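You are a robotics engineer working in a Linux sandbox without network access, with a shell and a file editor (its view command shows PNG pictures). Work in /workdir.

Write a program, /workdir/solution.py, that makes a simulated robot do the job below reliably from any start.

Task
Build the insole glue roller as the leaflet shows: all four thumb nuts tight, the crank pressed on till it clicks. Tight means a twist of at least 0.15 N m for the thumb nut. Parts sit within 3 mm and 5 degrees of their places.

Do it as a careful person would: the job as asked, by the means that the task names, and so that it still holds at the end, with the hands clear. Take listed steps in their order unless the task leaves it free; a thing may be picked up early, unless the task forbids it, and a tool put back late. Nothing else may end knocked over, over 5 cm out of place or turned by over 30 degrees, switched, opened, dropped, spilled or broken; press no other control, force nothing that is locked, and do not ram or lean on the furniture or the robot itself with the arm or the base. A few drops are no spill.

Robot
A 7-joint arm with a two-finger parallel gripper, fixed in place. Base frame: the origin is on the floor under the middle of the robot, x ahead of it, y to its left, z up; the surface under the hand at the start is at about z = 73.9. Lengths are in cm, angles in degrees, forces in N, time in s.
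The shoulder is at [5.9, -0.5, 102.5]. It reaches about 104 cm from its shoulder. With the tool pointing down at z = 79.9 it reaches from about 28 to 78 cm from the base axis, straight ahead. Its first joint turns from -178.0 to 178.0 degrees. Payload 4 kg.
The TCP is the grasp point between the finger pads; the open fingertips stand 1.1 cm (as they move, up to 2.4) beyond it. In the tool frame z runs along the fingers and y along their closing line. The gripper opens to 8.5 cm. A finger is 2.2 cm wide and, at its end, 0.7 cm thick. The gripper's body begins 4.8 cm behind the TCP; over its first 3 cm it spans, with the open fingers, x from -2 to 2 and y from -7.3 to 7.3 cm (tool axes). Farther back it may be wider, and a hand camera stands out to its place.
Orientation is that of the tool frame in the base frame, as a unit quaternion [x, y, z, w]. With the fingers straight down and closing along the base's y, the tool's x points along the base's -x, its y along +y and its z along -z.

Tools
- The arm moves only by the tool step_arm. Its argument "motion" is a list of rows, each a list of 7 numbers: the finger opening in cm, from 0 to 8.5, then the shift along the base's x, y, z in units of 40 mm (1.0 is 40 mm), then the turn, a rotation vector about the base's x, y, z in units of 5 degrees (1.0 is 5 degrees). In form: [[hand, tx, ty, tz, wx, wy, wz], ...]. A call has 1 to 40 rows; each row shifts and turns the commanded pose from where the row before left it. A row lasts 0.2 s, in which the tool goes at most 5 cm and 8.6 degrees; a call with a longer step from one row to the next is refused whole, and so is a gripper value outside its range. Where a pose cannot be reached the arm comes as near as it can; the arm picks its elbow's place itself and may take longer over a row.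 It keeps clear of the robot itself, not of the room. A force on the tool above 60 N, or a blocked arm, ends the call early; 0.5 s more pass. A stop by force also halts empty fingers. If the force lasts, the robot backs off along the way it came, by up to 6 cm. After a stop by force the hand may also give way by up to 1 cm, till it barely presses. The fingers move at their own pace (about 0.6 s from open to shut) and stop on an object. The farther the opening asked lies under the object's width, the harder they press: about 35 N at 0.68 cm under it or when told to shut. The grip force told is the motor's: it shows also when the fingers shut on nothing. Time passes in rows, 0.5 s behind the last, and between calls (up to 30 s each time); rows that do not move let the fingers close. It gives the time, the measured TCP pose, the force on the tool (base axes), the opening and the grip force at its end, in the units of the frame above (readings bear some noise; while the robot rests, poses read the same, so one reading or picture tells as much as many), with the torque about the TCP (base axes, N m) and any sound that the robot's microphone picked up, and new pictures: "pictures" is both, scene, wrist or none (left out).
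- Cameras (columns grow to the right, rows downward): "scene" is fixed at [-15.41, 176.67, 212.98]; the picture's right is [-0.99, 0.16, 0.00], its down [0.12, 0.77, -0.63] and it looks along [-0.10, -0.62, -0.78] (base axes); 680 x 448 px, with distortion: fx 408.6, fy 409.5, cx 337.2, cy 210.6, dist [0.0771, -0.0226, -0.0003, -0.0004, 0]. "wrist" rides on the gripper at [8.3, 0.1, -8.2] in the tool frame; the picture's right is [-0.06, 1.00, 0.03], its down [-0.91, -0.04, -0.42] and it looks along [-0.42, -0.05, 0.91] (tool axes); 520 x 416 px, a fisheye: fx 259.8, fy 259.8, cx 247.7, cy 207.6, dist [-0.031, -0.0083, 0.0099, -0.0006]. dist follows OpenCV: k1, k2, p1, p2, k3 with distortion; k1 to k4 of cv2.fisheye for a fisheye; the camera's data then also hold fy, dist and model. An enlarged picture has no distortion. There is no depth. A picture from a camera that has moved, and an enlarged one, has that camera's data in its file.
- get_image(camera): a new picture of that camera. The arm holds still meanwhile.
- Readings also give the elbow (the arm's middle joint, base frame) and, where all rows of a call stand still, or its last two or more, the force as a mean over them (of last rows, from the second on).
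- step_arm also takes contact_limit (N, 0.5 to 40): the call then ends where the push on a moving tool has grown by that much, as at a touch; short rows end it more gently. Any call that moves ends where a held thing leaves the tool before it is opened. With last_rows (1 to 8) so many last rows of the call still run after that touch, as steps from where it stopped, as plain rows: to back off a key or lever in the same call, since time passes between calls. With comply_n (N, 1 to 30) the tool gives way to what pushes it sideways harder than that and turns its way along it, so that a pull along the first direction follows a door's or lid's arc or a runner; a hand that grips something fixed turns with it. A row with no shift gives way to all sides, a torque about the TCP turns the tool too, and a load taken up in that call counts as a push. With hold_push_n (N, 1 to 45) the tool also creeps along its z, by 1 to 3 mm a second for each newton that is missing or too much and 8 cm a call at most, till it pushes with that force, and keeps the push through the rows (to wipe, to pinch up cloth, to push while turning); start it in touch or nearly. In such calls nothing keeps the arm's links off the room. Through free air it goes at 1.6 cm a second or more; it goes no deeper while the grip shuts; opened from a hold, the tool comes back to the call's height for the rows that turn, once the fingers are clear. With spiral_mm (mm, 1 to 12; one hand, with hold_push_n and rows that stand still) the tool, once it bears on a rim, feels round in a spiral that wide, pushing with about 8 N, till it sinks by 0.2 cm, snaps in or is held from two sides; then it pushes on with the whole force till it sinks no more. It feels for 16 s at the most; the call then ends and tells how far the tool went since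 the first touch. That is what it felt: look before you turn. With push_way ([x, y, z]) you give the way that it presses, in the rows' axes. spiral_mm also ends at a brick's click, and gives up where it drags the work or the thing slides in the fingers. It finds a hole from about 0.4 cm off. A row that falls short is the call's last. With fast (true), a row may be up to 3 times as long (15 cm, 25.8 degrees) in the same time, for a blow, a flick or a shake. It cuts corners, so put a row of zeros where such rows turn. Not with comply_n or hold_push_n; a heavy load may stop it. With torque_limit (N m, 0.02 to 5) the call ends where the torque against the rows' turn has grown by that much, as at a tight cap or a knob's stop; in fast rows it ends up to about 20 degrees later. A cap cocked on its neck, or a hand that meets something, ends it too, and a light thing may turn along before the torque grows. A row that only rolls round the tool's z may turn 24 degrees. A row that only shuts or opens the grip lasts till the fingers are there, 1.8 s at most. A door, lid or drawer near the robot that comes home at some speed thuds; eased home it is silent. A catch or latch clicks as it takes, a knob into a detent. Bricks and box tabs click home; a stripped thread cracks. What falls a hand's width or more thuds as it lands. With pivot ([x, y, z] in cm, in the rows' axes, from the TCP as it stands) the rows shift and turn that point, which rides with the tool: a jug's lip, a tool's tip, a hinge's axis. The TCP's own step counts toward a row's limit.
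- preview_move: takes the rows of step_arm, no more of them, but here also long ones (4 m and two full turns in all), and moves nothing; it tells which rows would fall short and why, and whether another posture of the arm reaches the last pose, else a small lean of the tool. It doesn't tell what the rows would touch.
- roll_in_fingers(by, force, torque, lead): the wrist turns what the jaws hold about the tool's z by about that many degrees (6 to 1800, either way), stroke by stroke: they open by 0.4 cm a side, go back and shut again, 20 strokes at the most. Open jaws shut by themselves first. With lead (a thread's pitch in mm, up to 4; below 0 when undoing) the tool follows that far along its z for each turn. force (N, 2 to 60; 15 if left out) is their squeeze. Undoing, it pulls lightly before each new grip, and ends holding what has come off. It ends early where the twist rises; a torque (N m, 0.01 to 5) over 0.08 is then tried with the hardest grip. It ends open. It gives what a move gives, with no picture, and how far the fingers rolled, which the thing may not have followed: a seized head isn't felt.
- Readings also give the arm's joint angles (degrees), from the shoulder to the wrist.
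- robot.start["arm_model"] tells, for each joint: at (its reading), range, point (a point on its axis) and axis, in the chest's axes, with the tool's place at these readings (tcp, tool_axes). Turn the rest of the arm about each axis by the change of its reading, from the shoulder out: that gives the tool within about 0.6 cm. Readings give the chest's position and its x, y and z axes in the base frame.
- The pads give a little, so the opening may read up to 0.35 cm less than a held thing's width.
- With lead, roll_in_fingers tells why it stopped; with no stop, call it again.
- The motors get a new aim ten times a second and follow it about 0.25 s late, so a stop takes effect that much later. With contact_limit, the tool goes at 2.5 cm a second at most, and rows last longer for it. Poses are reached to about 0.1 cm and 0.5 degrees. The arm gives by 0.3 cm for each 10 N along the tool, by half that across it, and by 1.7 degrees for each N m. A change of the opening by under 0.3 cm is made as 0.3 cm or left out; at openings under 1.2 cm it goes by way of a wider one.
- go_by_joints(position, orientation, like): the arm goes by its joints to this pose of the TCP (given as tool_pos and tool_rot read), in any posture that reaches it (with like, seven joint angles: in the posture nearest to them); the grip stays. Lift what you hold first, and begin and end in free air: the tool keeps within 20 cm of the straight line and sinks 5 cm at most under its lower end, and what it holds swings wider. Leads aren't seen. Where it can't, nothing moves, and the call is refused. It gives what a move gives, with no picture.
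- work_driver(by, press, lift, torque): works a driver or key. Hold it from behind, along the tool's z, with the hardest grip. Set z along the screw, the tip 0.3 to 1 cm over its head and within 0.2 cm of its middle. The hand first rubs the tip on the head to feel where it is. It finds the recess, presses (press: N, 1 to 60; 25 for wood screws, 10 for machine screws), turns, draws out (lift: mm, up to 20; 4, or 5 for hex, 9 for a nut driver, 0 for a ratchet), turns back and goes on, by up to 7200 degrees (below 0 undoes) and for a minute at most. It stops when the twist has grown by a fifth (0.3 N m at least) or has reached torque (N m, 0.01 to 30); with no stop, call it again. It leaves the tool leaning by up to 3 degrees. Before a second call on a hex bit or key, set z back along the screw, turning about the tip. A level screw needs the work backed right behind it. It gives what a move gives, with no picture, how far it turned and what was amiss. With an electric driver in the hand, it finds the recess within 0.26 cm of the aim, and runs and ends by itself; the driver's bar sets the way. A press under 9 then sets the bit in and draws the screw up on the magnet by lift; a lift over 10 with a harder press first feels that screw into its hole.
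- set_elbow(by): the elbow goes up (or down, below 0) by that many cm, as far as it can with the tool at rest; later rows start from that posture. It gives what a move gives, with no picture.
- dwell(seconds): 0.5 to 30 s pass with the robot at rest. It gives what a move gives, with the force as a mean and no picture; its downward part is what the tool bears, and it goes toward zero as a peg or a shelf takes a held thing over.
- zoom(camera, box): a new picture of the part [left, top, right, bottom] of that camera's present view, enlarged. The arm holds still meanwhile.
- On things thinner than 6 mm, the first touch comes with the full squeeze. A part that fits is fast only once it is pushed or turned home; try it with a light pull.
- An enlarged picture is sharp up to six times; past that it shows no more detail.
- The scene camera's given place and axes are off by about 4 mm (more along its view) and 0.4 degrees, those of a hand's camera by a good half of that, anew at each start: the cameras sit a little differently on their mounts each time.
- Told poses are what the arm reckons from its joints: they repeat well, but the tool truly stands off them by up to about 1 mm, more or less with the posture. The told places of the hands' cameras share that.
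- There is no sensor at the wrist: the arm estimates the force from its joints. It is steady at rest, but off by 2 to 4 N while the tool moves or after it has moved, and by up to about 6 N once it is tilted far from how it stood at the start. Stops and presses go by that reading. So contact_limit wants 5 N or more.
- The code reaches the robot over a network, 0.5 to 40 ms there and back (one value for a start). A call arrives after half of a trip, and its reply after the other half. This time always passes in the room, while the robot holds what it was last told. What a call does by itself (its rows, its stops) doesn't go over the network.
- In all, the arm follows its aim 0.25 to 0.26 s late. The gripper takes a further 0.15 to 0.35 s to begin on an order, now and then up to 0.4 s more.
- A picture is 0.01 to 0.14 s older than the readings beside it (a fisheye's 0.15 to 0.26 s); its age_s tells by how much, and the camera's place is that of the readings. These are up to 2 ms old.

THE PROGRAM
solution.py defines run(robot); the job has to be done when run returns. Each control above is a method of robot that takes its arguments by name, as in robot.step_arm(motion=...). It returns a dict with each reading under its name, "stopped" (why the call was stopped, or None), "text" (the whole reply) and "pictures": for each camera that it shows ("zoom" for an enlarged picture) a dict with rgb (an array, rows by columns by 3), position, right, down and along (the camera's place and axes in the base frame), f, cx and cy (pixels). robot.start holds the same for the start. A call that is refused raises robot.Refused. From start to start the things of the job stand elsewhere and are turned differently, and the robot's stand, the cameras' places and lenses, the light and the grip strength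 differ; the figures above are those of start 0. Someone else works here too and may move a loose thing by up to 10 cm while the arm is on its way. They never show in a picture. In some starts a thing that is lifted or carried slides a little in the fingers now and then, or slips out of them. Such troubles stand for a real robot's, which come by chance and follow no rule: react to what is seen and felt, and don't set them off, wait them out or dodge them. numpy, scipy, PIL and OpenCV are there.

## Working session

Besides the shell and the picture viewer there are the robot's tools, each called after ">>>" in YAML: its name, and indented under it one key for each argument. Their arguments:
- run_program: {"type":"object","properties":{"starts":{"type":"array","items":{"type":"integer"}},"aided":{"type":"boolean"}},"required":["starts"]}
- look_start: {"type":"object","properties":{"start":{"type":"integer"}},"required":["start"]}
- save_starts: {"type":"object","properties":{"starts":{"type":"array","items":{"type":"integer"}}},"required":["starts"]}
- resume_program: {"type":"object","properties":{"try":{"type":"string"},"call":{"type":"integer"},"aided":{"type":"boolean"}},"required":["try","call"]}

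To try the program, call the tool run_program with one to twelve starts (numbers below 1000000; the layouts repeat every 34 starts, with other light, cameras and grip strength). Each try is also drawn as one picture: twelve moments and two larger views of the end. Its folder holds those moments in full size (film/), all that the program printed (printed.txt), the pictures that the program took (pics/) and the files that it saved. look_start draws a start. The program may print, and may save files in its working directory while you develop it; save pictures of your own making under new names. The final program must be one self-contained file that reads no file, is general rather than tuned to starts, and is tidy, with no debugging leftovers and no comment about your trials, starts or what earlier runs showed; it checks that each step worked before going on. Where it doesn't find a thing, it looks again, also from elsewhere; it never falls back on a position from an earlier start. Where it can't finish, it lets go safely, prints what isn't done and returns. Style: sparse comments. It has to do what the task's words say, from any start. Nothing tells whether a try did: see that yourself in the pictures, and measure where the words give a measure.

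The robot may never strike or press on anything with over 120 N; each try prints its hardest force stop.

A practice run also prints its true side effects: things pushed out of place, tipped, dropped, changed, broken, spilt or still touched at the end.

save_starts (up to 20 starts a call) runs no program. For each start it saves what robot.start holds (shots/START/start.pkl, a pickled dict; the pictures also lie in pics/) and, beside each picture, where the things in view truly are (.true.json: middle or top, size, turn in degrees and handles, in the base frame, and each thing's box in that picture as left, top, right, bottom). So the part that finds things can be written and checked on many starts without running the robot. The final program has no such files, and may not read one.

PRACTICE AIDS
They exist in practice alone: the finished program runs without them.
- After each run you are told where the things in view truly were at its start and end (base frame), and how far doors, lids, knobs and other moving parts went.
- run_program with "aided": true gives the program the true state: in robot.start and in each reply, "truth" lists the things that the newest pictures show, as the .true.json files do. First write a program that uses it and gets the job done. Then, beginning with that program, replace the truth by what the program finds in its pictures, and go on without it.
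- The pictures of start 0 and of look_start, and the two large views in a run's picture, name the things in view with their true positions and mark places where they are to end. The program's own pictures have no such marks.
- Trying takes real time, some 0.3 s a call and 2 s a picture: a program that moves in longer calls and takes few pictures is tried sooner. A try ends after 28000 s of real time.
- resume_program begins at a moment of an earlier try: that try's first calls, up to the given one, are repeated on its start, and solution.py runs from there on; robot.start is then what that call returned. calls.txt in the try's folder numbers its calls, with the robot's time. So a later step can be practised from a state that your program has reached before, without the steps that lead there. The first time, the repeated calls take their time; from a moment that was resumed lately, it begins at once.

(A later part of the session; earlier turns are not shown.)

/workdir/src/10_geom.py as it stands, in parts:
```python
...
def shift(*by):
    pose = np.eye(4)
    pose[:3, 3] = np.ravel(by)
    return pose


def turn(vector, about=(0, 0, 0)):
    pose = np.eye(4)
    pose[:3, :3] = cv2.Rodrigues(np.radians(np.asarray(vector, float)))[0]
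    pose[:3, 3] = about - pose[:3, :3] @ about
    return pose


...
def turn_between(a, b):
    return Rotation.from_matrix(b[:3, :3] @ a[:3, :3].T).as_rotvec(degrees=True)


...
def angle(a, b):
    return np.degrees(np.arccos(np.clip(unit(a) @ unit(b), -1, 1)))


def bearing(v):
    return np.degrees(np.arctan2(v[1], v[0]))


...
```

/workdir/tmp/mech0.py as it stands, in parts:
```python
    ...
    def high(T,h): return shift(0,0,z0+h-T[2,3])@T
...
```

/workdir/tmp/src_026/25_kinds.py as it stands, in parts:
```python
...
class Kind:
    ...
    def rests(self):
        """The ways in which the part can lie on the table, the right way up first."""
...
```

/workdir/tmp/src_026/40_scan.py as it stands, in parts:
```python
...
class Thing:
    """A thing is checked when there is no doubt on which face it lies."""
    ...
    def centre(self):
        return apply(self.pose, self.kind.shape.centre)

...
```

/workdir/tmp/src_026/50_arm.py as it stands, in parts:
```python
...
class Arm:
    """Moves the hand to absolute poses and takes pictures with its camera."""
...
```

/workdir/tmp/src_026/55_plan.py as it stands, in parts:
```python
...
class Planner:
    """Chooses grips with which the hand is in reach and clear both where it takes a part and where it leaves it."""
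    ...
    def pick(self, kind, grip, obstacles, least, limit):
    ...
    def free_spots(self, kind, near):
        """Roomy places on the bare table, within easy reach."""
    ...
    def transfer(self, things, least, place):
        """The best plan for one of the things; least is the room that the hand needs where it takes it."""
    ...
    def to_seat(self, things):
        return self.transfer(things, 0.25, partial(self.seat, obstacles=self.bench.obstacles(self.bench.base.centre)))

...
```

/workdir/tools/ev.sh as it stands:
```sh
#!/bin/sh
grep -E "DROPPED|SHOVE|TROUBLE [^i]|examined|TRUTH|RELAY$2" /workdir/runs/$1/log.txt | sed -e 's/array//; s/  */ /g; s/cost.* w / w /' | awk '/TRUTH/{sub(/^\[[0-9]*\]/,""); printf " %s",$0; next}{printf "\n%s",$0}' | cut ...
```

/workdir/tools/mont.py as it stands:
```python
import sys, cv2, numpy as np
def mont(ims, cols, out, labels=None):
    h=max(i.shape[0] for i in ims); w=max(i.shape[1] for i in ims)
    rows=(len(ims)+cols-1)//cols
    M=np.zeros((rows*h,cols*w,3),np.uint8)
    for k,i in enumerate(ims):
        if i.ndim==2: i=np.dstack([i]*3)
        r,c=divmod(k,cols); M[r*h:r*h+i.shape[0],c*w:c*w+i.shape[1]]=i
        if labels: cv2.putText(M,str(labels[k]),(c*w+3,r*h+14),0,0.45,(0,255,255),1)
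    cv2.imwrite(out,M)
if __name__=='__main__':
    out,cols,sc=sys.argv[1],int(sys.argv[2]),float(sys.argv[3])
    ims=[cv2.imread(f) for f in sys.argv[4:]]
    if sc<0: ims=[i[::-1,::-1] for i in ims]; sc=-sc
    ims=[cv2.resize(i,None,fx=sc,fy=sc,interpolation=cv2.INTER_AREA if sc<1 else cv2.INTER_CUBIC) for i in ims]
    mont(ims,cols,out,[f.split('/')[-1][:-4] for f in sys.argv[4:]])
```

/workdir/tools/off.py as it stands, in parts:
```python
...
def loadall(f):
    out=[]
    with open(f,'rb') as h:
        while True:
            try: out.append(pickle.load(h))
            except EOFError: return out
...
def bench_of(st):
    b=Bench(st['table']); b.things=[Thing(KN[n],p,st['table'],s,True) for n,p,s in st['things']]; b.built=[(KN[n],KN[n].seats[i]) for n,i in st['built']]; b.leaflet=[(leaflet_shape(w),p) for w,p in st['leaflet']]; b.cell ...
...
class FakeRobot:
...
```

```bash
cd /workdir; cut -c1-200 runs/026_start1247/log.txt | grep -v identify | head -70
```

```text
[38] missing []
[38] SNAP 81.6
[38] glue trough direct cost 0.0 0.15 0.8 w 5.8 tilt 0.0 0.0 drop 0
[47]   inhand [ 0.03 -0.05  0.02] [ 0.04  0.75 -0.1 ] [0.9  0.84] 5.81 23.8
[49] DROPPED glue trough  [27.51 54.39 20.06] on base
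[49] TROUBLE injected drop
[70]   examined glue trough [19.8  52.43 74.16] 4 [19.74 52.37 74.16] 0.0 0.9
[71]   TRUTH (array([19.8, 52.4, 74.1]), -170.0, 0) cpu 4.16
[71] glue trough direct cost 0.0 0.26 0.79 w 5.8 tilt 0.0 0.0 drop 0
[80]   inhand [-0.03  0.01 -0.1 ] [-0.05  0.56 -0.02] [0.81 0.75] 5.81 23.3
[82]   inhand [-0.04 -0.01 -0.09] [-0.13  0.4  -0.07] [0.9  0.84] 5.81 22.9
[83] TROUBLE forced put-back glue trough
[85]   inhand [-0.03  0.01 -0.12] [ 0.16  0.65 -0.07] [0.93 0.87] 5.81 23.2
[93] glue trough direct cost 0.0 0.09 0.82 w 5.8 tilt 0.0 0.0 drop 0
[102]   inhand [-0.03 -0.   -0.03] [ 0.19  0.48 -0.08] [0.9  0.84] 5.81 23.4
[104]   inhand [-0.05 -0.03 -0.04] [-0.1   0.63 -0.03] [0.87 0.81] 5.81 22.9
[107]   left 0.08 want 0 entry 0.23 [-1.2  0.1  3.8]
[112]   seen [ 0.04  0.04  0.06 -0.01] [1.01 0.96]
[112] SNAP 230.1
[112] bottom bearing RELAY cost 2.5 9.35 0.59 w 7.58 tilt 15.0 15.0 drop 0
[137]   examined bottom bearing [21.68 67.79 74.76] 2 [22.48 74.14 96.65] 43.7 0.0
[138]   TRUTH (array([24.6, 45.7, 74.6]), -26.0, 0) cpu 1.13
[153]   examined bottom bearing [34.95 20.63 74.76] 2 [33.7  15.93 77.82] 89.71 0.0
[154]   TRUTH (array([24.6, 45.7, 74.6]), -26.0, 0) cpu 1.43
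[167]   TRUTH (array([24.6, 45.7, 74.6]), -26.0, 0) cpu 0.22
[167] bottom bearing RELAY cost 0.13 9.32 0.18 w 1.78 tilt 4.0 4.0 drop 0
[187]   examined bottom bearing [31.17 24.29 74.75] 3 [43.51 23.69 89.96] 74.6 0.0
[188]   TRUTH (array([24.6, 45.7, 74.6]), -26.0, 0) cpu 1.27
[204]   examined bottom bearing [21.72 67.88 74.75] 2 [26.83 65.48 80.15] 109.74 0.76
[205]   TRUTH (array([24.6, 45.7, 74.6]), -26.0, 0) cpu 1.64
[205] bottom bearing direct cost 0.9 2.46 1.12 w 1.78 tilt 0.0 0.0 drop 0
[214]   inhand [-0.04 -0.01  0.01] [-0.22  0.13  0.02] [1.04 0.98] 1.81 39.6
[215] TROUBLE stopped in row 8: the held thing left the tool; the commanded pose is now the measured one
[239]   examined bottom bearing [25.14 47.   74.75] 4 [25.01 46.88 74.67] 0.0 0.97
[240]   TRUTH (array([25. , 46.9, 74.6]), -27.0, 0) cpu 3.39
[251]   examined bottom bearing [-9.01 37.74 74.75] 2 [ 2.29 36.84 75.77] 73.37 0.0
[252]   TRUTH (array([25. , 46.9, 74.6]), -27.0, 0) cpu 1.5
[269]   examined bottom bearing [21.7  67.87 74.75] 2 [25.39 66.07 78.74] 72.4 0.0
[270]   TRUTH (array([25. , 46.9, 74.6]), -27.0, 0) cpu 1.87
[285]   examined bottom bearing [35.47 20.53 74.76] 2 [33.82 16.11 77.52] 89.71 0.0
[286]   TRUTH (array([25. , 46.9, 74.6]), -27.0, 0) cpu 1.48
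[299]   TRUTH (array([25. , 46.9, 74.6]), -27.0, 0) cpu 0.24
[299] bottom bearing RELAY cost 1.47 9.99 0.34 w 7.58 tilt 8.0 8.0 drop 0
[319]   examined bottom bearing [-5.22 39.47 74.76] 2 [ 5.29 35.74 75.98] 42.38 0.0
[320]   TRUTH (array([25. , 46.9, 74.6]), -27.0, 0) cpu 1.36
[337]   examined bottom bearing [21.71 67.86 74.76] 2 [29.   66.14 80.72] 94.48 0.4
[338]   TRUTH (array([25. , 46.9, 74.6]), -27.0, 0) cpu 1.54
[353]   examined bottom bearing [34.93 20.62 74.76] 2 [33.62 15.9  77.87] 90.46 0.0
[354]   TRUTH (array([25. , 46.9, 74.6]), -27.0, 0) cpu 1.46
[367]   TRUTH (array([25. , 46.9, 74.6]), -27.0, 0) cpu 0.24
[367] bottom bearing RELAY cost 1.2 9.44 0.03 w 7.58 tilt 0.0 0.0 drop 0
[393]   examined bottom bearing [21.69 67.86 74.75] 2 [25.97 65.51 79.66] 109.56 0.69
[394]   TRUTH (array([25. , 46.9, 74.6]), -27.0, 0) cpu 1.68
[394] bottom bearing RELAY cost 13.9 4.4 1.74 w 3.19 tilt 31.4 45.0 drop 0
[414]   examined bottom bearing [22.96 31.98 74.76] 3 [33.86 34.77 94.03] 91.25 0.0
[415]   TRUTH (array([25. , 46.9, 74.6]), -27.0, 0) cpu 1.15
[432]   examined bottom bearing [21.71 67.83 74.76] 2 [25.6  65.92 77.65] 63.17 0.6
[433]   TRUTH (array([25. , 46.9, 74.6]), -27.0, 0) cpu 1.64
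[433] bottom bearing RELAY cost 14.6 3.64 1.68 w 3.19 tilt 30.42 45.0 drop 0
[453]   examined bottom bearing [23.78 32.15 74.75] 3 [24.62 46.92 77.88] 169.91 0.0
[454]   TRUTH (array([25. , 46.9, 74.6]), -27.0, 0) cpu 1.4
[465]   examined bottom bearing [-7.6  51.15 74.75] 2 [ 0.47 43.77 74.84] 41.5 0.0
[466]   TRUTH (array([25. , 46.9, 74.6]), -27.0, 0) cpu 1.41
[483]   examined bottom bearing [21.69 67.85 74.75] 2 [25.99 65.6  79.57] 70.1 0.68
[484]   TRUTH (array([25. , 46.9, 74.6]), -27.0, 0) cpu 1.62
[484] bottom bearing RELAY cost 15.1 4.09 2.38 w 3.19 tilt 43.32 60.0 drop 0
[510]   examined bottom bearing [21.7  67.84 74.75] 2 [26.7  65.41 79.27] 110.77 0.62
[511]   TRUTH (array([25. , 46.9, 74.6]), -27.0, 0) cpu 1.49
[511] bottom bearing RELAY cost 6.4 10.92 3.41 w 7.58 tilt 45.0 45.0 drop 0.27
[521]   inhand [ 0.07 -0.02  0.04] [-0.35 -0.11  0.03] [0.97 0.89] 7.58 31.8
```

```bash
cd /workdir && cat tools/t.sh tools/p.py; sh tools/t.sh 026_start2343 1 40 | cut -c1-170; ls runs/026_start2343/pics | wc -l
```

```text
#!/bin/sh
awk -v a=$2 -v b=$3 '$1>=a && $1<=b' /workdir/runs/$1/trace.txt | sed -E 's/mean force: \[[^]]*\]//; s/; the commanded.*//; s/step_arm //; s/contact_limit/cl/' | cut -c1-${4:-210}
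exec(open('/workdir/tools/off.py').read())
r=sys.argv[1]; P=runpics(r); ns=[n for n in P if int(sys.argv[2])<=n<=int(sys.argv[3])]; s=int(sys.argv[4])
mont([cv2.resize(P[n]().rgb[:,:,::-1],None,fx=s/max(P[n]().size),fy=s/max(P[n]().size),interpolation=cv2.INTER_AREA) for n in ns],1500//s,'/workdir/tmp/a.png',ns)
1 27 {} 5.9 [41.23, 30.78, 105.69] [-2.6, -0.6, 0.4] [0.16, -0.39, -0.18] 8.53 0.1 [56.7, 9.6, 18.9, 97.1, -4.9, 55.9, 5.4] 
3 16 {} 10.4 [55.97, 6.61, 107.2] [-1.0, 0.1, 0.2] [-0.04, -0.12, 0.0] 8.53 0.1 [35.6, 11.0, 34.6, 96.1, -10.6, 51.3, 10.1] 
6 preview_move 28 {} None None None None None None None every row is in reach
7 28 {} 17.6 [52.36, 9.14, 99.73] [-1.3, -1.7, 1.3] [0.27, -0.25, 0.01] 8.53 0.1 [15.2, 24.5, 6.4, 84.2, -2.9, 71.5, 134.8] 
9 17 {} 21.6 [55.11, 9.46, 99.8] [-1.5, -1.1, 0.7] [0.19, -0.24, -0.01] 8.53 0.0 [27.9, 29.4, 28.1, 78.9, -13.7, 75.1, 53.6] 
11 17 {} 25.6 [55.5, 6.74, 99.84] [-3.1, -1.3, 0.7] [0.19, -0.28, -0.13] 8.53 0.0 [35.8, 33.0, 48.6, 79.8, -24.9, 77.9, -23.7] 
13 17 {} 29.7 [52.82, 6.33, 99.8] [-3.4, -0.9, 0.6] [0.27, -0.42, 0.03] 8.53 0.0 [48.7, 38.7, 73.5, 85.9, -37.1, 82.8, -101.2] 
15 27 {} 36.9 [53.92, 7.71, 95.61] [-2.6, -0.5, 1.8] [0.11, -0.45, 0.02] 0.0 30.4 [30.6, 30.6, 34.0, 86.9, -17.5, 68.1, 28.7] 
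16 40 {'cl': 6} 45.5 [53.93, 7.7, 79.63] [-1.8, 0.4, 1.6] [-0.14, -0.3, 0.11] 0.0 30.3 [26.5, 43.3, 27.4, 97.9, -25.9, 45.4, 36.0] 
17 7 {'cl': 6} 47.4 [53.96, 7.68, 78.85] [-1.1, 0.4, 4.7] [0.07, -0.43, 0.05] 0.0 30.4 [26.1, 44.0, 26.8, 98.3, -26.4, 44.1, 36.5] 
18 dwell 0 {'seconds': 0.5} 48.4 [53.96, 7.68, 78.85] [-1.2, 0.4, 4.8] [0.08, -0.43, 0.03] 0.0 30.8 [26.1, 44.0, 26.8, 98.3, -26.4, 44.1, 36.5] 
19 8 {} 50.6 [53.91, 7.73, 95.64] [-1.1, 0.9, 0.2] [-0.09, -0.21, -0.25] 0.0 30.2 [30.5, 30.5, 33.7, 87.0, -17.3, 67.9, 29.1] 
20 21 {} 56.1 [24.8, 43.15, 107.55] [-1.2, 0.4, 0.1] [0.08, -0.19, -0.05] 8.53 0.1 [78.0, 9.3, 13.8, 93.7, -2.8, 59.5, 2.9] 
22 17 {} 60.2 [51.21, 13.3, 107.52] [-2.1, -0.9, 1.7] [0.02, -0.21, -0.11] 8.53 0.0 [48.7, 10.4, 39.3, 94.4, -9.4, 59.9, 9.4] 
24 11 {} 63.5 [55.81, 7.83, 109.12] [-1.3, -0.6, -0.5] [-0.02, -0.21, -0.1] 8.53 0.0 [42.8, 10.8, 41.7, 93.4, -11.7, 54.8, 10.9] 
27 preview_move 28 {} None None None None None None None every row is in reach
28 28 {} 70.8 [52.02, 8.87, 99.73] [-2.6, 1.0, -1.3] [-0.08, -0.35, -0.04] 8.53 0.1 [20.1, 24.1, 14.1, 85.3, -6.1, 71.4, 138.9] 
30 17 {} 74.8 [54.78, 9.31, 99.69] [-2.9, -0.7, 1.1] [0.02, -0.49, 0.03] 8.53 0.1 [32.1, 30.0, 35.2, 80.0, -17.1, 75.5, 57.8] 
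32 17 {} 78.8 [55.25, 6.5, 99.72] [-2.8, -0.7, -0.1] [0.08, -0.44, 0.01] 8.53 0.1 [40.0, 35.4, 57.6, 80.7, -30.0, 79.8, -17.9] 
34 17 {} 82.8 [52.44, 6.1, 99.74] [-2.1, -0.4, 0.0] [0.08, -0.32, -0.04] 8.53 0.0 [50.8, 43.1, 82.0, 86.6, -42.5, 86.9, -94.5] 
36 26 {} 89.8 [53.9, 7.71, 95.57] [-1.8, 0.4, 1.4] [-0.09, -0.34, -0.06] 0.0 30.8 [34.7, 32.0, 41.3, 87.2, -21.7, 69.2, 32.9] 
37 40 {'cl': 6} 98.4 [53.93, 7.74, 79.64] [-3.1, -0.8, 0.6] [0.16, -0.43, 0.1] 0.0 31.6 [30.6, 44.8, 34.3, 98.1, -32.3, 47.5, 41.3] 
38 7 {'cl': 6} 100.3 [53.94, 7.71, 78.86] [-3.8, -0.1, 4.0] [0.02, -0.33, 0.08] 0.0 30.9 [30.1, 45.5, 33.6, 98.4, -32.8, 46.4, 41.9] 
39 dwell 0 {'seconds': 0.5} 101.3 [53.94, 7.71, 78.86] [-3.7, -0.1, 4.0] [0.02, -0.32, 0.06] 0.0 31.2 [30.1, 45.5, 33.6, 98.4, -32.8, 46.4, 41.9] 
40 8 {} 103.5 [53.86, 7.75, 95.55] [-2.1, -2.3, 1.0] [0.35, -0.4, -0.07] 0.0 31.4 [34.9, 31.8, 41.4, 87.6, -21.9, 68.8, 33.0] 
142
```

```bash
cd /workdir && cat > tmp/t17.py <<'E'
exec(open('/workdir/tools/off.py').read())
seen={}
for f in sorted(glob.glob('/workdir/runs/0[12]*_*/state.pkl')):
    s=int(f.split('start')[1].split('/')[0].split('_')[0]); st=loadall(f)[0]
    if 'told' in st: seen[s]=np.r_[st['mount'][:3,3]-st['told'][:3,3],turn_between(st['told'],st['mount']),st['table']]
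A=np.array(list(seen.values())); print(len(A)); print(A.mean(0),A.std(0),A.min(0),A.max(0),sep='\n'); print(np.sort(A[:,2]))
E
python tmp/t17.py; grep -E "'contact_limit'|dwell" runs/026_start2343/trace.txt | cut -c1-100,170-330; sed -n 16,18p runs/026_start2343/calls.txt | cut -c1-600
```

```text
56
[ 0.04  0.06 -0.06 -0.01  0.05 -0.02 73.97]
[0.15 0.12 0.24 0.14 0.15 0.07 0.54]
[-0.26 -0.37 -0.64 -0.46 -0.18 -0.18 73.06]
[ 0.36  0.32  0.44  0.35  0.33  0.15 74.96]
[-0.64 -0.5  -0.45 -0.43 -0.43 -0.41 -0.35 -0.35 -0.31 -0.28 -0.25 -0.25 -0.22 -0.22 -0.22 -0.21 -0.2  -0.2  -0.19 -0.16 -0.15 -0.14 -0.14 -0.1  -0.1  -0.1  -0.1  -0.09 -0.08 -0.07 -0.07 -0.06 -0.06
 -0.02 -0.01 -0.01  0.    0.04  0.07  0.07  0.1   0.1   0.11  0.15  0.16  0.19  0.21  0.23  0.26  0.28  0.28  0.28  0.28  0.34  0.43  0.44]
16 step_arm 40 {'contact_limit': 6} 45.5 [53.93, 7.7, 79.63] [-1.8, 0.4, 1.6] [-0.14, -0.3, 0.11] 0.
17 step_arm 7 {'contact_limit': 6} 47.4 [53.96, 7.68, 78.85] [-1.1, 0.4, 4.7] [0.07, -0.43, 0.05] 0.
18 dwell 0 {'seconds': 0.5} 48.4 [53.96, 7.68, 78.85] [-1.2, 0.4, 4.8] [0.08, -0.43, 0.03] 0.0 30.8  4.91]
37 step_arm 40 {'contact_limit': 6} 98.4 [53.93, 7.74, 79.64] [-3.1, -0.8, 0.6] [0.16, -0.43, 0.1] 0
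38 step_arm 7 {'contact_limit': 6} 100.3 [53.94, 7.71, 78.86] [-3.8, -0.1, 4.0] [0.02, -0.33, 0.08] 
39 dwell 0 {'seconds': 0.5} 101.3 [53.94, 7.71, 78.86] [-3.7, -0.1, 4.0] [0.02, -0.32, 0.06] 0.0 31.11, 4.0]
58 step_arm 40 {'contact_limit': 6} 154.6 [53.92, 7.74, 79.62] [-1.7, -0.3, 1.2] [0.01, -0.27, 0.14]
59 step_arm 7 {'contact_limit': 6} 156.6 [53.93, 7.79, 78.88] [-3.5, -0.6, 5.9] [0.07, -0.28, 0.1] 0
60 dwell 0 {'seconds': 0.5} 157.6 [53.93, 7.79, 78.88] [-3.5, -0.6, 5.4] [0.11, -0.35, 0.07] 0.0 28.61, 5.34]
84 step_arm 40 {'contact_limit': 6} 230.5 [53.93, 7.81, 79.6] [-1.6, 0.5, 0.2] [-0.07, -0.3, 0.12] 0
85 step_arm 7 {'contact_limit': 6} 232.4 [53.96, 7.76, 78.88] [-2.6, -0.7, 5.1] [0.05, -0.14, 0.11] 
86 dwell 0 {'seconds': 0.5} 233.5 [53.97, 7.76, 78.88] [-2.6, -0.7, 5.2] [0.04, -0.15, 0.13] 0.0 31.73, 5.2]
104 step_arm 40 {'contact_limit': 6} 290.1 [53.95, 7.84, 79.51] [-1.1, -0.4, 1.3] [0.04, -0.21, 0.16
105 step_arm 7 {'contact_limit': 6} 292.4 [54.03, 7.85, 78.88] [-1.5, 0.7, 1.6] [-0.09, -0.24, 0.19]7: the force on the tool changed by as much as was asked; the commanded pose now lies on the row's line, as far along as the tool got
106 dwell 0 {'seconds': 0.5} 293.4 [54.04, 7.85, 78.88] [-1.2, 0.7, 1.1] [-0.06, -0.25, 0.2] 0.0 31.9, 1.21]
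127 step_arm 40 {'contact_limit': 6} 360.9 [54.01, 7.77, 79.64] [-2.3, -1.1, 0.4] [0.17, -0.28, 0.17
128 step_arm 7 {'contact_limit': 6} 362.9 [54.01, 7.75, 78.89] [-3.5, -0.8, 4.0] [0.07, -0.34, 0.17]
129 dwell 0 {'seconds': 0.5} 363.9 [54.01, 7.75, 78.89] [-3.5, -0.7, 4.1] [0.07, -0.35, 0.16] 0.0 2973, 4.05]
147 step_arm 40 {'contact_limit': 6} 413.9 [53.9, 7.78, 79.62] [-1.8, -0.2, 1.3] [-0.07, -0.31, 0.11
148 step_arm 7 {'contact_limit': 6} 415.8 [53.93, 7.8, 78.88] [-3.7, -0.8, 5.0] [0.02, -0.34, 0.19] 
149 dwell 0 {'seconds': 0.5} 416.8 [53.93, 7.8, 78.88] [-3.7, -0.8, 5.0] [0.03, -0.35, 0.19] 0.0 29.4.91]
167 step_arm 40 {'contact_limit': 6} 469.9 [53.94, 7.79, 79.59] [-2.6, -1.4, 0.6] [0.12, -0.34, 0.12
168 step_arm 7 {'contact_limit': 6} 471.8 [53.97, 7.81, 78.87] [-3.3, -1.7, 4.4] [0.17, -0.22, 0.18]
169 dwell 0 {'seconds': 0.5} 472.9 [53.97, 7.81, 78.87] [-3.2, -1.7, 4.5] [0.16, -0.23, 0.17] 0.0 31, 4.51]
16 45.5 s step_arm
17 47.4 s step_arm
18 48.4 s dwell
```

```bash
cd /workdir && cut -c1-170 runs/026_start1247/log.txt | awk -F'[][]' '$2<=215' | grep -E "identify|RELAY|direct"; echo; cut -c1-170 runs/025_start1247/log.txt | grep -E "RELAY|direct|TROUB" | head -12; cat > tmp/t18.py <<'E'
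exec(open('/workdir/tools/off.py').read())
for st in loadall(f'/workdir/runs/{sys.argv[1]}/state.pkl')[:3]:
    b=bench_of(st); print(st['n'],[(t.kind.name[:8],*np.round(t.centre[:2]).astype(int).tolist(),round(float(t.score),2)) for t in b.things],[(s.high[0],p[:3,3],bearing(p[:3,0])) for s,p in b.leaflet])
E
python tmp/t18.py 026_start1247
```

```text
[22]   identify [18.16 30.84] [('feed plate', 0.88), ('thumb nut', 0.93), ('glue trough', 0.77), ('buffer sleeve', 0.88), ('bottom bearing', 0.58)]  7.92
[23]   identify [19.54 72.18] [('ribbed roller', 0.87), ('rubber roller', 0.85), ('cradle', 0.66)]  6.97
[24]   identify [ 3.78 60.05] [('top bridge', 0.96)]  1.15
[25]   identify [-4.78 53.8 ] []  0.27
[26]   identify [56.66 49.01] [('bearing cover', 0.96), ('thumb nut', 0.95)]  0.64
[27]   identify [54.96 34.6 ] [('bearing cover', 0.97), ('buffer sleeve', 0.93)]  1.55
[28]   identify [53.8  56.06] []  1.42
[29]   identify [46.43 23.02] [('thumb nut', 0.98), ('buffer sleeve', 0.96)]  0.7
[30]   identify [40.54 64.34] []  2.25
[33]   identify [-5.79 40.57] [('bottom bearing', 0.82), ('buffer sleeve', 0.75)]  29.83
[36]   identify [35.17 12.77] [('middle bearing', 0.87), ('thumb nut', 0.95), ('buffer sleeve', 0.85)] dropped 9.59
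[37]   identify [70.28 38.13] [('middle bearing', 0.98)]  0.59
[38]   identify [65.34 24.98] [('crank', 0.84)]  0.38
[38] glue trough direct cost 0.0 0.15 0.8 w 5.8 tilt 0.0 0.0 drop 0
[55]   identify [17.63 29.77] []  4.39
[56]   identify [-8.59 51.88] []  0.57
[57]   identify [20.   52.35] [('glue trough', 0.97)]  3.2
[71] glue trough direct cost 0.0 0.26 0.79 w 5.8 tilt 0.0 0.0 drop 0
[93] glue trough direct cost 0.0 0.09 0.82 w 5.8 tilt 0.0 0.0 drop 0
[112] bottom bearing RELAY cost 2.5 9.35 0.59 w 7.58 tilt 15.0 15.0 drop 0
[119]   identify [ 7.57 33.  ] []  16.26
[120]   identify [17.14 67.01] []  0.5
[124]   identify [22.   29.99] [('buffer sleeve', 0.92)] dropped 6.63
[141]   identify [10.9  29.71] []  9.96
[142]   identify [16.64 67.53] []  0.37
[157]   identify [-3.2  37.85] [('bottom bearing', 0.86)]  10.45
[167] bottom bearing RELAY cost 0.13 9.32 0.18 w 1.78 tilt 4.0 4.0 drop 0
[174]   identify [ 7.37 32.74] []  8.09
[175]   identify [16.96 67.2 ] []  0.38
[191]   identify [22.19 29.96] [('buffer sleeve', 0.93)] dropped 3.25
[205] bottom bearing direct cost 0.9 2.46 1.12 w 1.78 tilt 0.0 0.0 drop 0

[38] glue trough direct cost 0.0 0.16 0.8 w 5.8 tilt 0.0 0.0 drop 0
[49] TROUBLE injected drop
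[71] glue trough direct cost 0.0 0.26 0.79 w 5.8 tilt 0.0 0.0 drop 0
[83] TROUBLE forced put-back glue trough
[94] glue trough direct cost 0.0 0.12 0.8 w 5.8 tilt 0.0 0.0 drop 0
[98] glue trough direct cost 0.0 0.13 0.8 w 5.8 tilt 0.0 0.0 drop 0
[104] TROUBLE the hand met something on its way to the glue trough
[120] glue trough direct cost 0.0 1.37 0.81 w 5.8 tilt 18.13 0.0 drop 0
[140] bottom bearing direct cost 0.9 2.12 1.11 w 1.78 tilt 0.0 0.0 drop 0
[198] bottom bearing direct cost 0.9 2.16 1.14 w 1.78 tilt 0.0 0.0 drop 0
[225] bottom bearing direct cost 0.9 2.14 1.11 w 1.78 tilt 0.0 0.0 drop 0
[244] bottom bearing RELAY cost 1.7 3.38 1.25 w 1.78 tilt 30.0 30.0 drop 0
38 [('base', 38, 55, 1.0), ('feed pla', 31, 38, 0.88), ('thumb nu', 49, 46, 0.93), ('glue tro', 16, 50, 0.77), ('buffer s', 47, 39, 0.88), ('bottom b', 25, 46, 0.58), ('ribbed r', 18, 69, 0.87), ('rubber r', 22, 76, 0.85), ('cradle', 20, 74, 0.66), ('top brid', 0, 63, 0.96), ('bearing ', 56, 49, 0.96), ('thumb nu', 54, 55, 0.95), ('bearing ', 55, 35, 0.97), ('buffer s', 64, 33, 0.93), ('thumb nu', 46, 23, 0.98), ('buffer s', 54, 18, 0.96), ('bottom b', 25, 46, 0.82), ('middle b', 64, 10, 0.87), ('thumb nu', 67, 15, 0.95), ('buffer s', 47, 39, 0.85), ('middle b', 69, 38, 0.98), ('crank', 66, 24, 0.84)] [(np.float64(21.5), array([52.52, 60.12, 72.93]), np.float64(-38.87576114741966))]
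112 [('base', 38, 55, 1.0), ('feed pla', 31, 38, 0.88), ('thumb nu', 49, 46, 0.93), ('buffer s', 47, 39, 0.88), ('bottom b', 25, 46, 0.58), ('ribbed r', 18, 69, 0.87), ('rubber r', 22, 76, 0.85), ('cradle', 20, 74, 0.66), ('top brid', 0, 63, 0.96), ('bearing ', 56, 49, 0.96), ('thumb nu', 54, 55, 0.95), ('bearing ', 55, 35, 0.97), ('buffer s', 64, 33, 0.93), ('thumb nu', 46, 23, 0.98), ('buffer s', 54, 18, 0.96), ('bottom b', 25, 46, 0.82), ('middle b', 64, 10, 0.87), ('thumb nu', 67, 15, 0.95), ('buffer s', 47, 39, 0.85), ('middle b', 69, 38, 0.98), ('crank', 66, 24, 0.84)] [(np.float64(21.5), array([52.52, 60.12, 72.93]), np.float64(-38.87576114741966))]
593 [('base', 38, 55, 1.0), ('thumb nu', 49, 46, 0.93), ('ribbed r', 18, 69, 0.87), ('rubber r', 22, 76, 0.85), ('cradle', 20, 74, 0.66), ('top brid', 0, 63, 0.96), ('bearing ', 56, 49, 0.96), ('thumb nu', 54, 55, 0.95), ('bearing ', 55, 35, 0.97), ('thumb nu', 46, 23, 0.98), ('buffer s', 54, 18, 0.96), ('middle b', 64, 10, 0.87), ('thumb nu', 67, 15, 0.95), ('middle b', 69, 38, 0.98), ('crank', 66, 24, 0.84), ('feed pla', 36, 32, 0.97), ('buffer s', 47, 39, 0.94), ('buffer s', 47, 39, 0.94), ('buffer s', 47, 39, 0.93), ('bottom b', 27, 65, 0.62)] [(np.float64(21.5), array([52.52, 60.12, 72.93]), np.float64(-38.87576114741966))]
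```

```bash
cd /workdir && python tools/p.py 026_start1247 113 126 370
```

```text
(no output)
```

View /workdir/tmp/a.png

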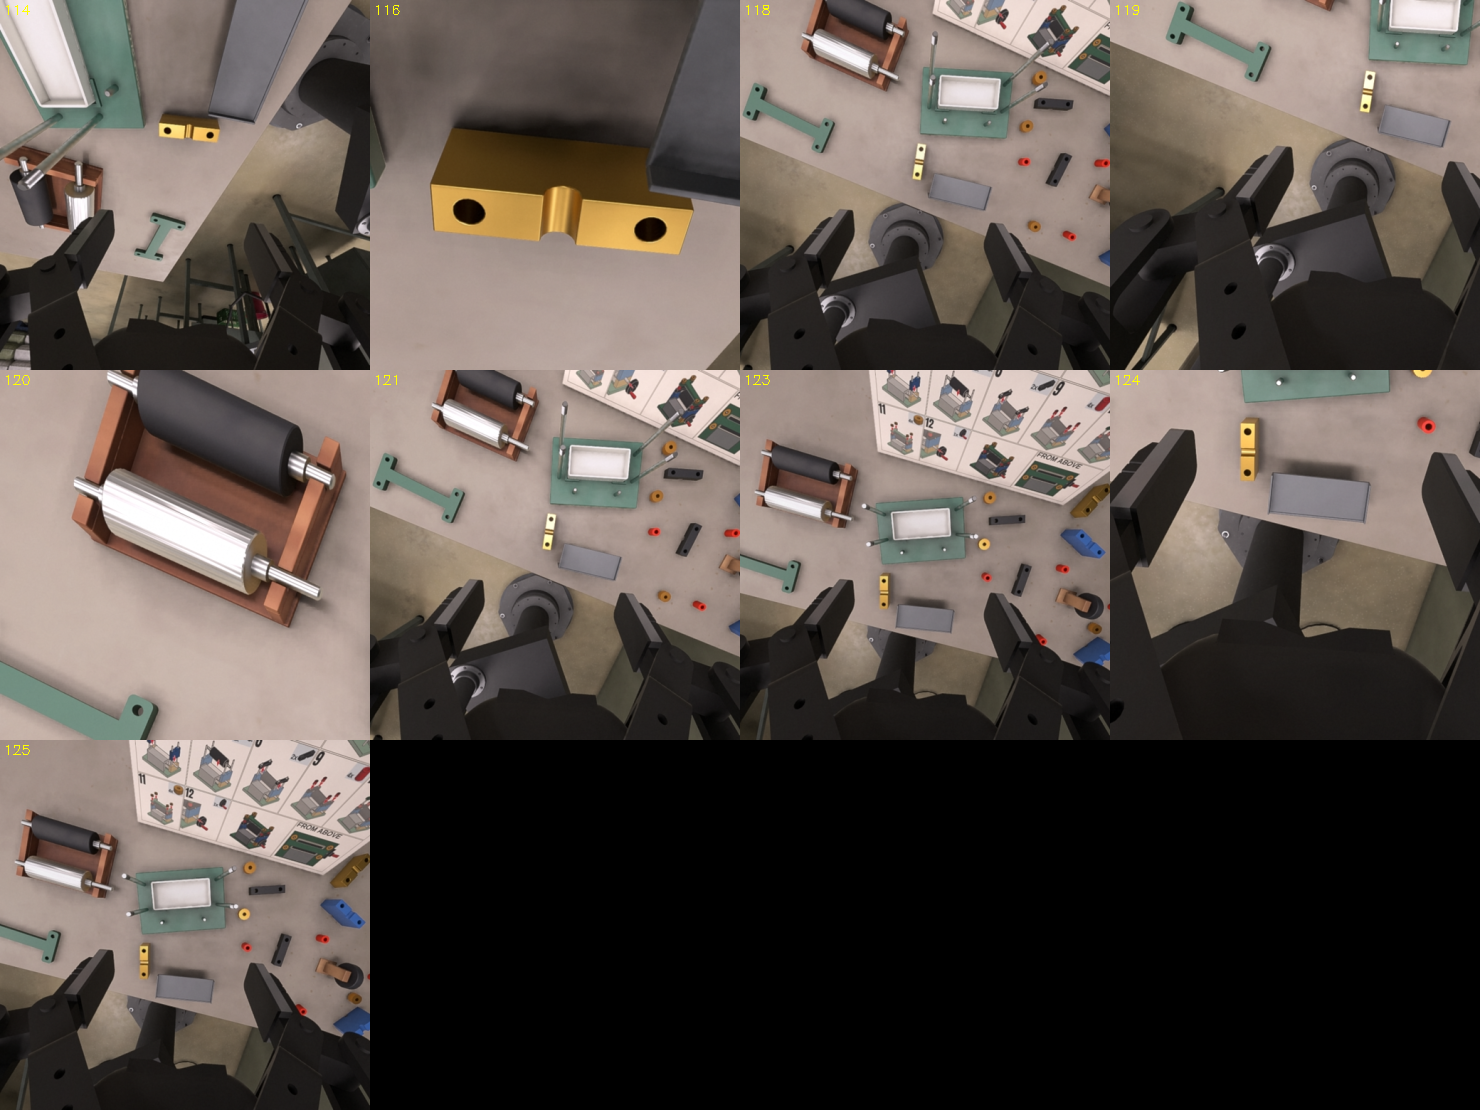

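```bash
cd /workdir && sh tools/ev.sh 026_start2116 '|direct' | tail -n +6 | cut -c1-170 | head -48; python tmp/t18.py 026_start2116 | tail -1
```

```text
[86] bottom bearing direct  w 1.78 tilt 0.0 0.0 drop 0.3
[105] bottom bearing direct  w 7.58 tilt 30.0 30.0 drop 0
[115] TROUBLE stopped in row 11: the held thing left the tool; the commanded pose is now the measured one
[134] examined bottom bearing [ 33.49 -62.76 74.53] 4 [ 33.51 -62.76 74.53] 90.0 0.96  TRUTH (([ 33.5, -62.7, 74.5]), 67.0, 90) cpu 2.9
[135] bottom bearing RELAY  w 7.58 tilt 0.0 0.0 drop 0
[151] bottom bearing RELAY  w 7.58 tilt 0.0 0.0 drop 0
[167] bottom bearing RELAY  w 7.58 tilt 0.0 0.0 drop 0
[183] bottom bearing RELAY  w 7.58 tilt 0.0 0.0 drop 0
[199] bottom bearing RELAY  w 7.58 tilt 0.0 0.0 drop 0
[215] bottom bearing RELAY  w 7.58 tilt 0.0 0.0 drop 0
[231] bottom bearing RELAY  w 7.58 tilt 0.0 0.0 drop 0
[247] bottom bearing RELAY  w 7.58 tilt 0.0 0.0 drop 0
[263] bottom bearing RELAY  w 7.58 tilt 0.0 0.0 drop 0
[273] TROUBLE stopped in row 14: the held thing left the tool; the commanded pose is now the measured one
[292] examined bottom bearing [ 37.85 -49.98 74.53] 4 [ 37.89 -49.97 74.53] 90.0 0.97  TRUTH (([ 37.9, -49.9, 74.5]), 131.0, 90) cpu 3.58
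[293] bottom bearing RELAY  w 7.58 tilt 0.0 0.0 drop 0
[309] bottom bearing RELAY  w 7.58 tilt 0.0 0.0 drop 0
[325] bottom bearing RELAY  w 7.58 tilt 0.0 0.0 drop 0
[341] bottom bearing RELAY  w 7.58 tilt 0.0 0.0 drop 0
[357] bottom bearing RELAY  w 7.58 tilt 0.0 0.0 drop 0
[373] bottom bearing RELAY  w 7.58 tilt 0.0 0.0 drop 0
[389] bottom bearing RELAY  w 7.58 tilt 0.0 0.0 drop 0
[405] bottom bearing RELAY  w 7.58 tilt 0.0 0.0 drop 0
[421] bottom bearing RELAY  w 7.58 tilt 0.0 0.0 drop 0
[437] bottom bearing RELAY  w 7.58 tilt 0.0 0.0 drop 0
[453] bottom bearing RELAY  w 7.58 tilt 0.0 0.0 drop 0
[469] bottom bearing RELAY  w 7.58 tilt 0.0 0.0 drop 0
[485] bottom bearing RELAY  w 7.58 tilt 0.0 0.0 drop 0
[501] bottom bearing RELAY  w 7.58 tilt 0.0 0.0 drop 0
[517] bottom bearing RELAY  w 7.58 tilt 0.0 0.0 drop 0
[533] bottom bearing RELAY  w 7.58 tilt 0.0 0.0 drop 0
[549] bottom bearing RELAY  w 7.58 tilt 0.0 0.0 drop 0
[565] bottom bearing RELAY  w 7.58 tilt 0.0 0.0 drop 0
105 [('base', 41, -30, 1.0), ('ribbed r', 53, -8, 0.92), ('rubber r', 61, -11, 0.93), ('cradle', 57, -9, 0.97), ('feed pla', 12, -46, 0.85), ('thumb nu', 24, -43, 0.91), ('bearing ', 6, -45, 0.96), ('middle b', 46, -65, 0.93), ('middle b', 29, -18, 0.98), ('thumb nu', 30, -40, 0.91), ('thumb nu', 54, -27, 0.97), ('thumb nu', 20, -27, 0.97), ('buffer s', 26, -31, 0.97), ('buffer s', 49, -44, 0.96), ('buffer s', 47, -40, 0.96), ('top brid', 43, 4, 0.93), ('bottom b', 26, -70, 0.95), ('crank', 15, -61, 0.93), ('buffer s', 11, -66, 0.97), ('bearing ', 2, -58, 0.96)] [(np.float64(21.5), array([ 58.65, -41.31,  73.39]), np.float64(-120.82651147710487))]
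```

```bash
cd /workdir && grep -E "RELAY|direct" runs/026_start2116/log.txt | sed -n 4,9p; cat > tmp/t19.py <<'E'
exec(open('/workdir/tools/off.py').read())
st=loadall('/workdir/runs/026_start2116/exam.pkl'); print([s['n'] for s in st])
b=bench_of(st[-2]); pl=Planner(Arm(FakeRobot(2116%34)),b); k=bottom_bearing
b.things=[t for t in b.things if t.kind is not k]
print([(t.kind.name[:8],*np.round(t.centre[:2]).astype(int).tolist()) for t in b.things])
th=Thing(k,shift(33.5,-62.7,b.table)@turn(67*Z)@k.rests[1],b.table,1,True); b.things.append(th)
def d(p): return p and (np.round([p.grip.cost,p.pick.cost,p.place.cost],2),p.grip.width,round(angle(p.pick.tool[:3,2],-Z)),round(angle(p.place.tool[:3,2],-Z)),p.place.tool[:3,3])
print('direct',d(pl.to_seat([th])))
spots=pl.free_spots(k,th.centre); print([s[0] for s in spots])
for rest in k.rests:
    p=pl.transfer([th],-.1,partial(pl.park,spots=spots,rest=rest)); print(rest[2,:3],d(p),'then',p and d(pl.to_seat([Thing(k,p.place.target,b.table)])))
E
python tmp/t19.py
```

```text
[105] bottom bearing direct cost 2.2 1.19 1.65 w 7.58 tilt 30.0 30.0 drop 0
[135] bottom bearing RELAY cost 4.2 0.33 0.15 w 7.58 tilt 0.0 0.0 drop 0
[151] bottom bearing RELAY cost 4.2 0.14 0.25 w 7.58 tilt 0.0 0.0 drop 0
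[167] bottom bearing RELAY cost 4.2 0.23 0.18 w 7.58 tilt 0.0 0.0 drop 0
[183] bottom bearing RELAY cost 4.2 0.16 0.24 w 7.58 tilt 0.0 0.0 drop 0
[199] bottom bearing RELAY cost 4.2 0.22 0.18 w 7.58 tilt 0.0 0.0 drop 0
[72, 121, 279]
[('base', 41, -30), ('ribbed r', 53, -8), ('rubber r', 61, -11), ('cradle', 57, -9), ('feed pla', 12, -46), ('thumb nu', 24, -43), ('bearing ', 6, -45), ('middle b', 46, -65), ('middle b', 29, -18), ('thumb nu', 30, -40), ('thumb nu', 54, -27), ('thumb nu', 20, -27), ('buffer s', 26, -31), ('buffer s', 49, -44), ('buffer s', 47, -40), ('top brid', 43, 4), ('crank', 15, -61), ('buffer s', 11, -66), ('bearing ', 2, -58)]
direct (array([3.5 , 1.86, 2.48]), 7.58, 45, 45, array([ 46.5 , -22.88,  77.1 ]))
[array([ 38.  , -51.  ,  73.64]), array([ 27.  , -52.  ,  73.64]), array([ 24.  , -63.  ,  73.64])]
[0. 0. 1.] (array([3.5 , 1.72, 2.13]), 7.58, 45, 45, array([ 37.09, -51.  ,  75.58])) then (array([0.2 , 0.22, 1.59]), 1.78, 0, 0, array([ 46.01, -23.65,  79.55]))
[-1.  0.  0.] (array([4.2 , 0.39, 0.14]), 7.58, 0, 0, array([ 38.  , -51.  ,  75.42])) then (array([3.9 , 3.45, 1.85]), 7.58, 60, 30, array([ 46.62, -22.63,  77.1 ]))
[-0.  0. -1.] None then None
[0. 1. 0.] (array([10.7 ,  1.23,  2.24]), 3.19, 30, 60, array([ 36.07, -51.  ,  78.54])) then None
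[ 0. -1.  0.] (array([10.7 ,  1.23,  2.24]), 3.19, 30, 60, array([ 36.07, -51.  ,  78.54])) then None
```

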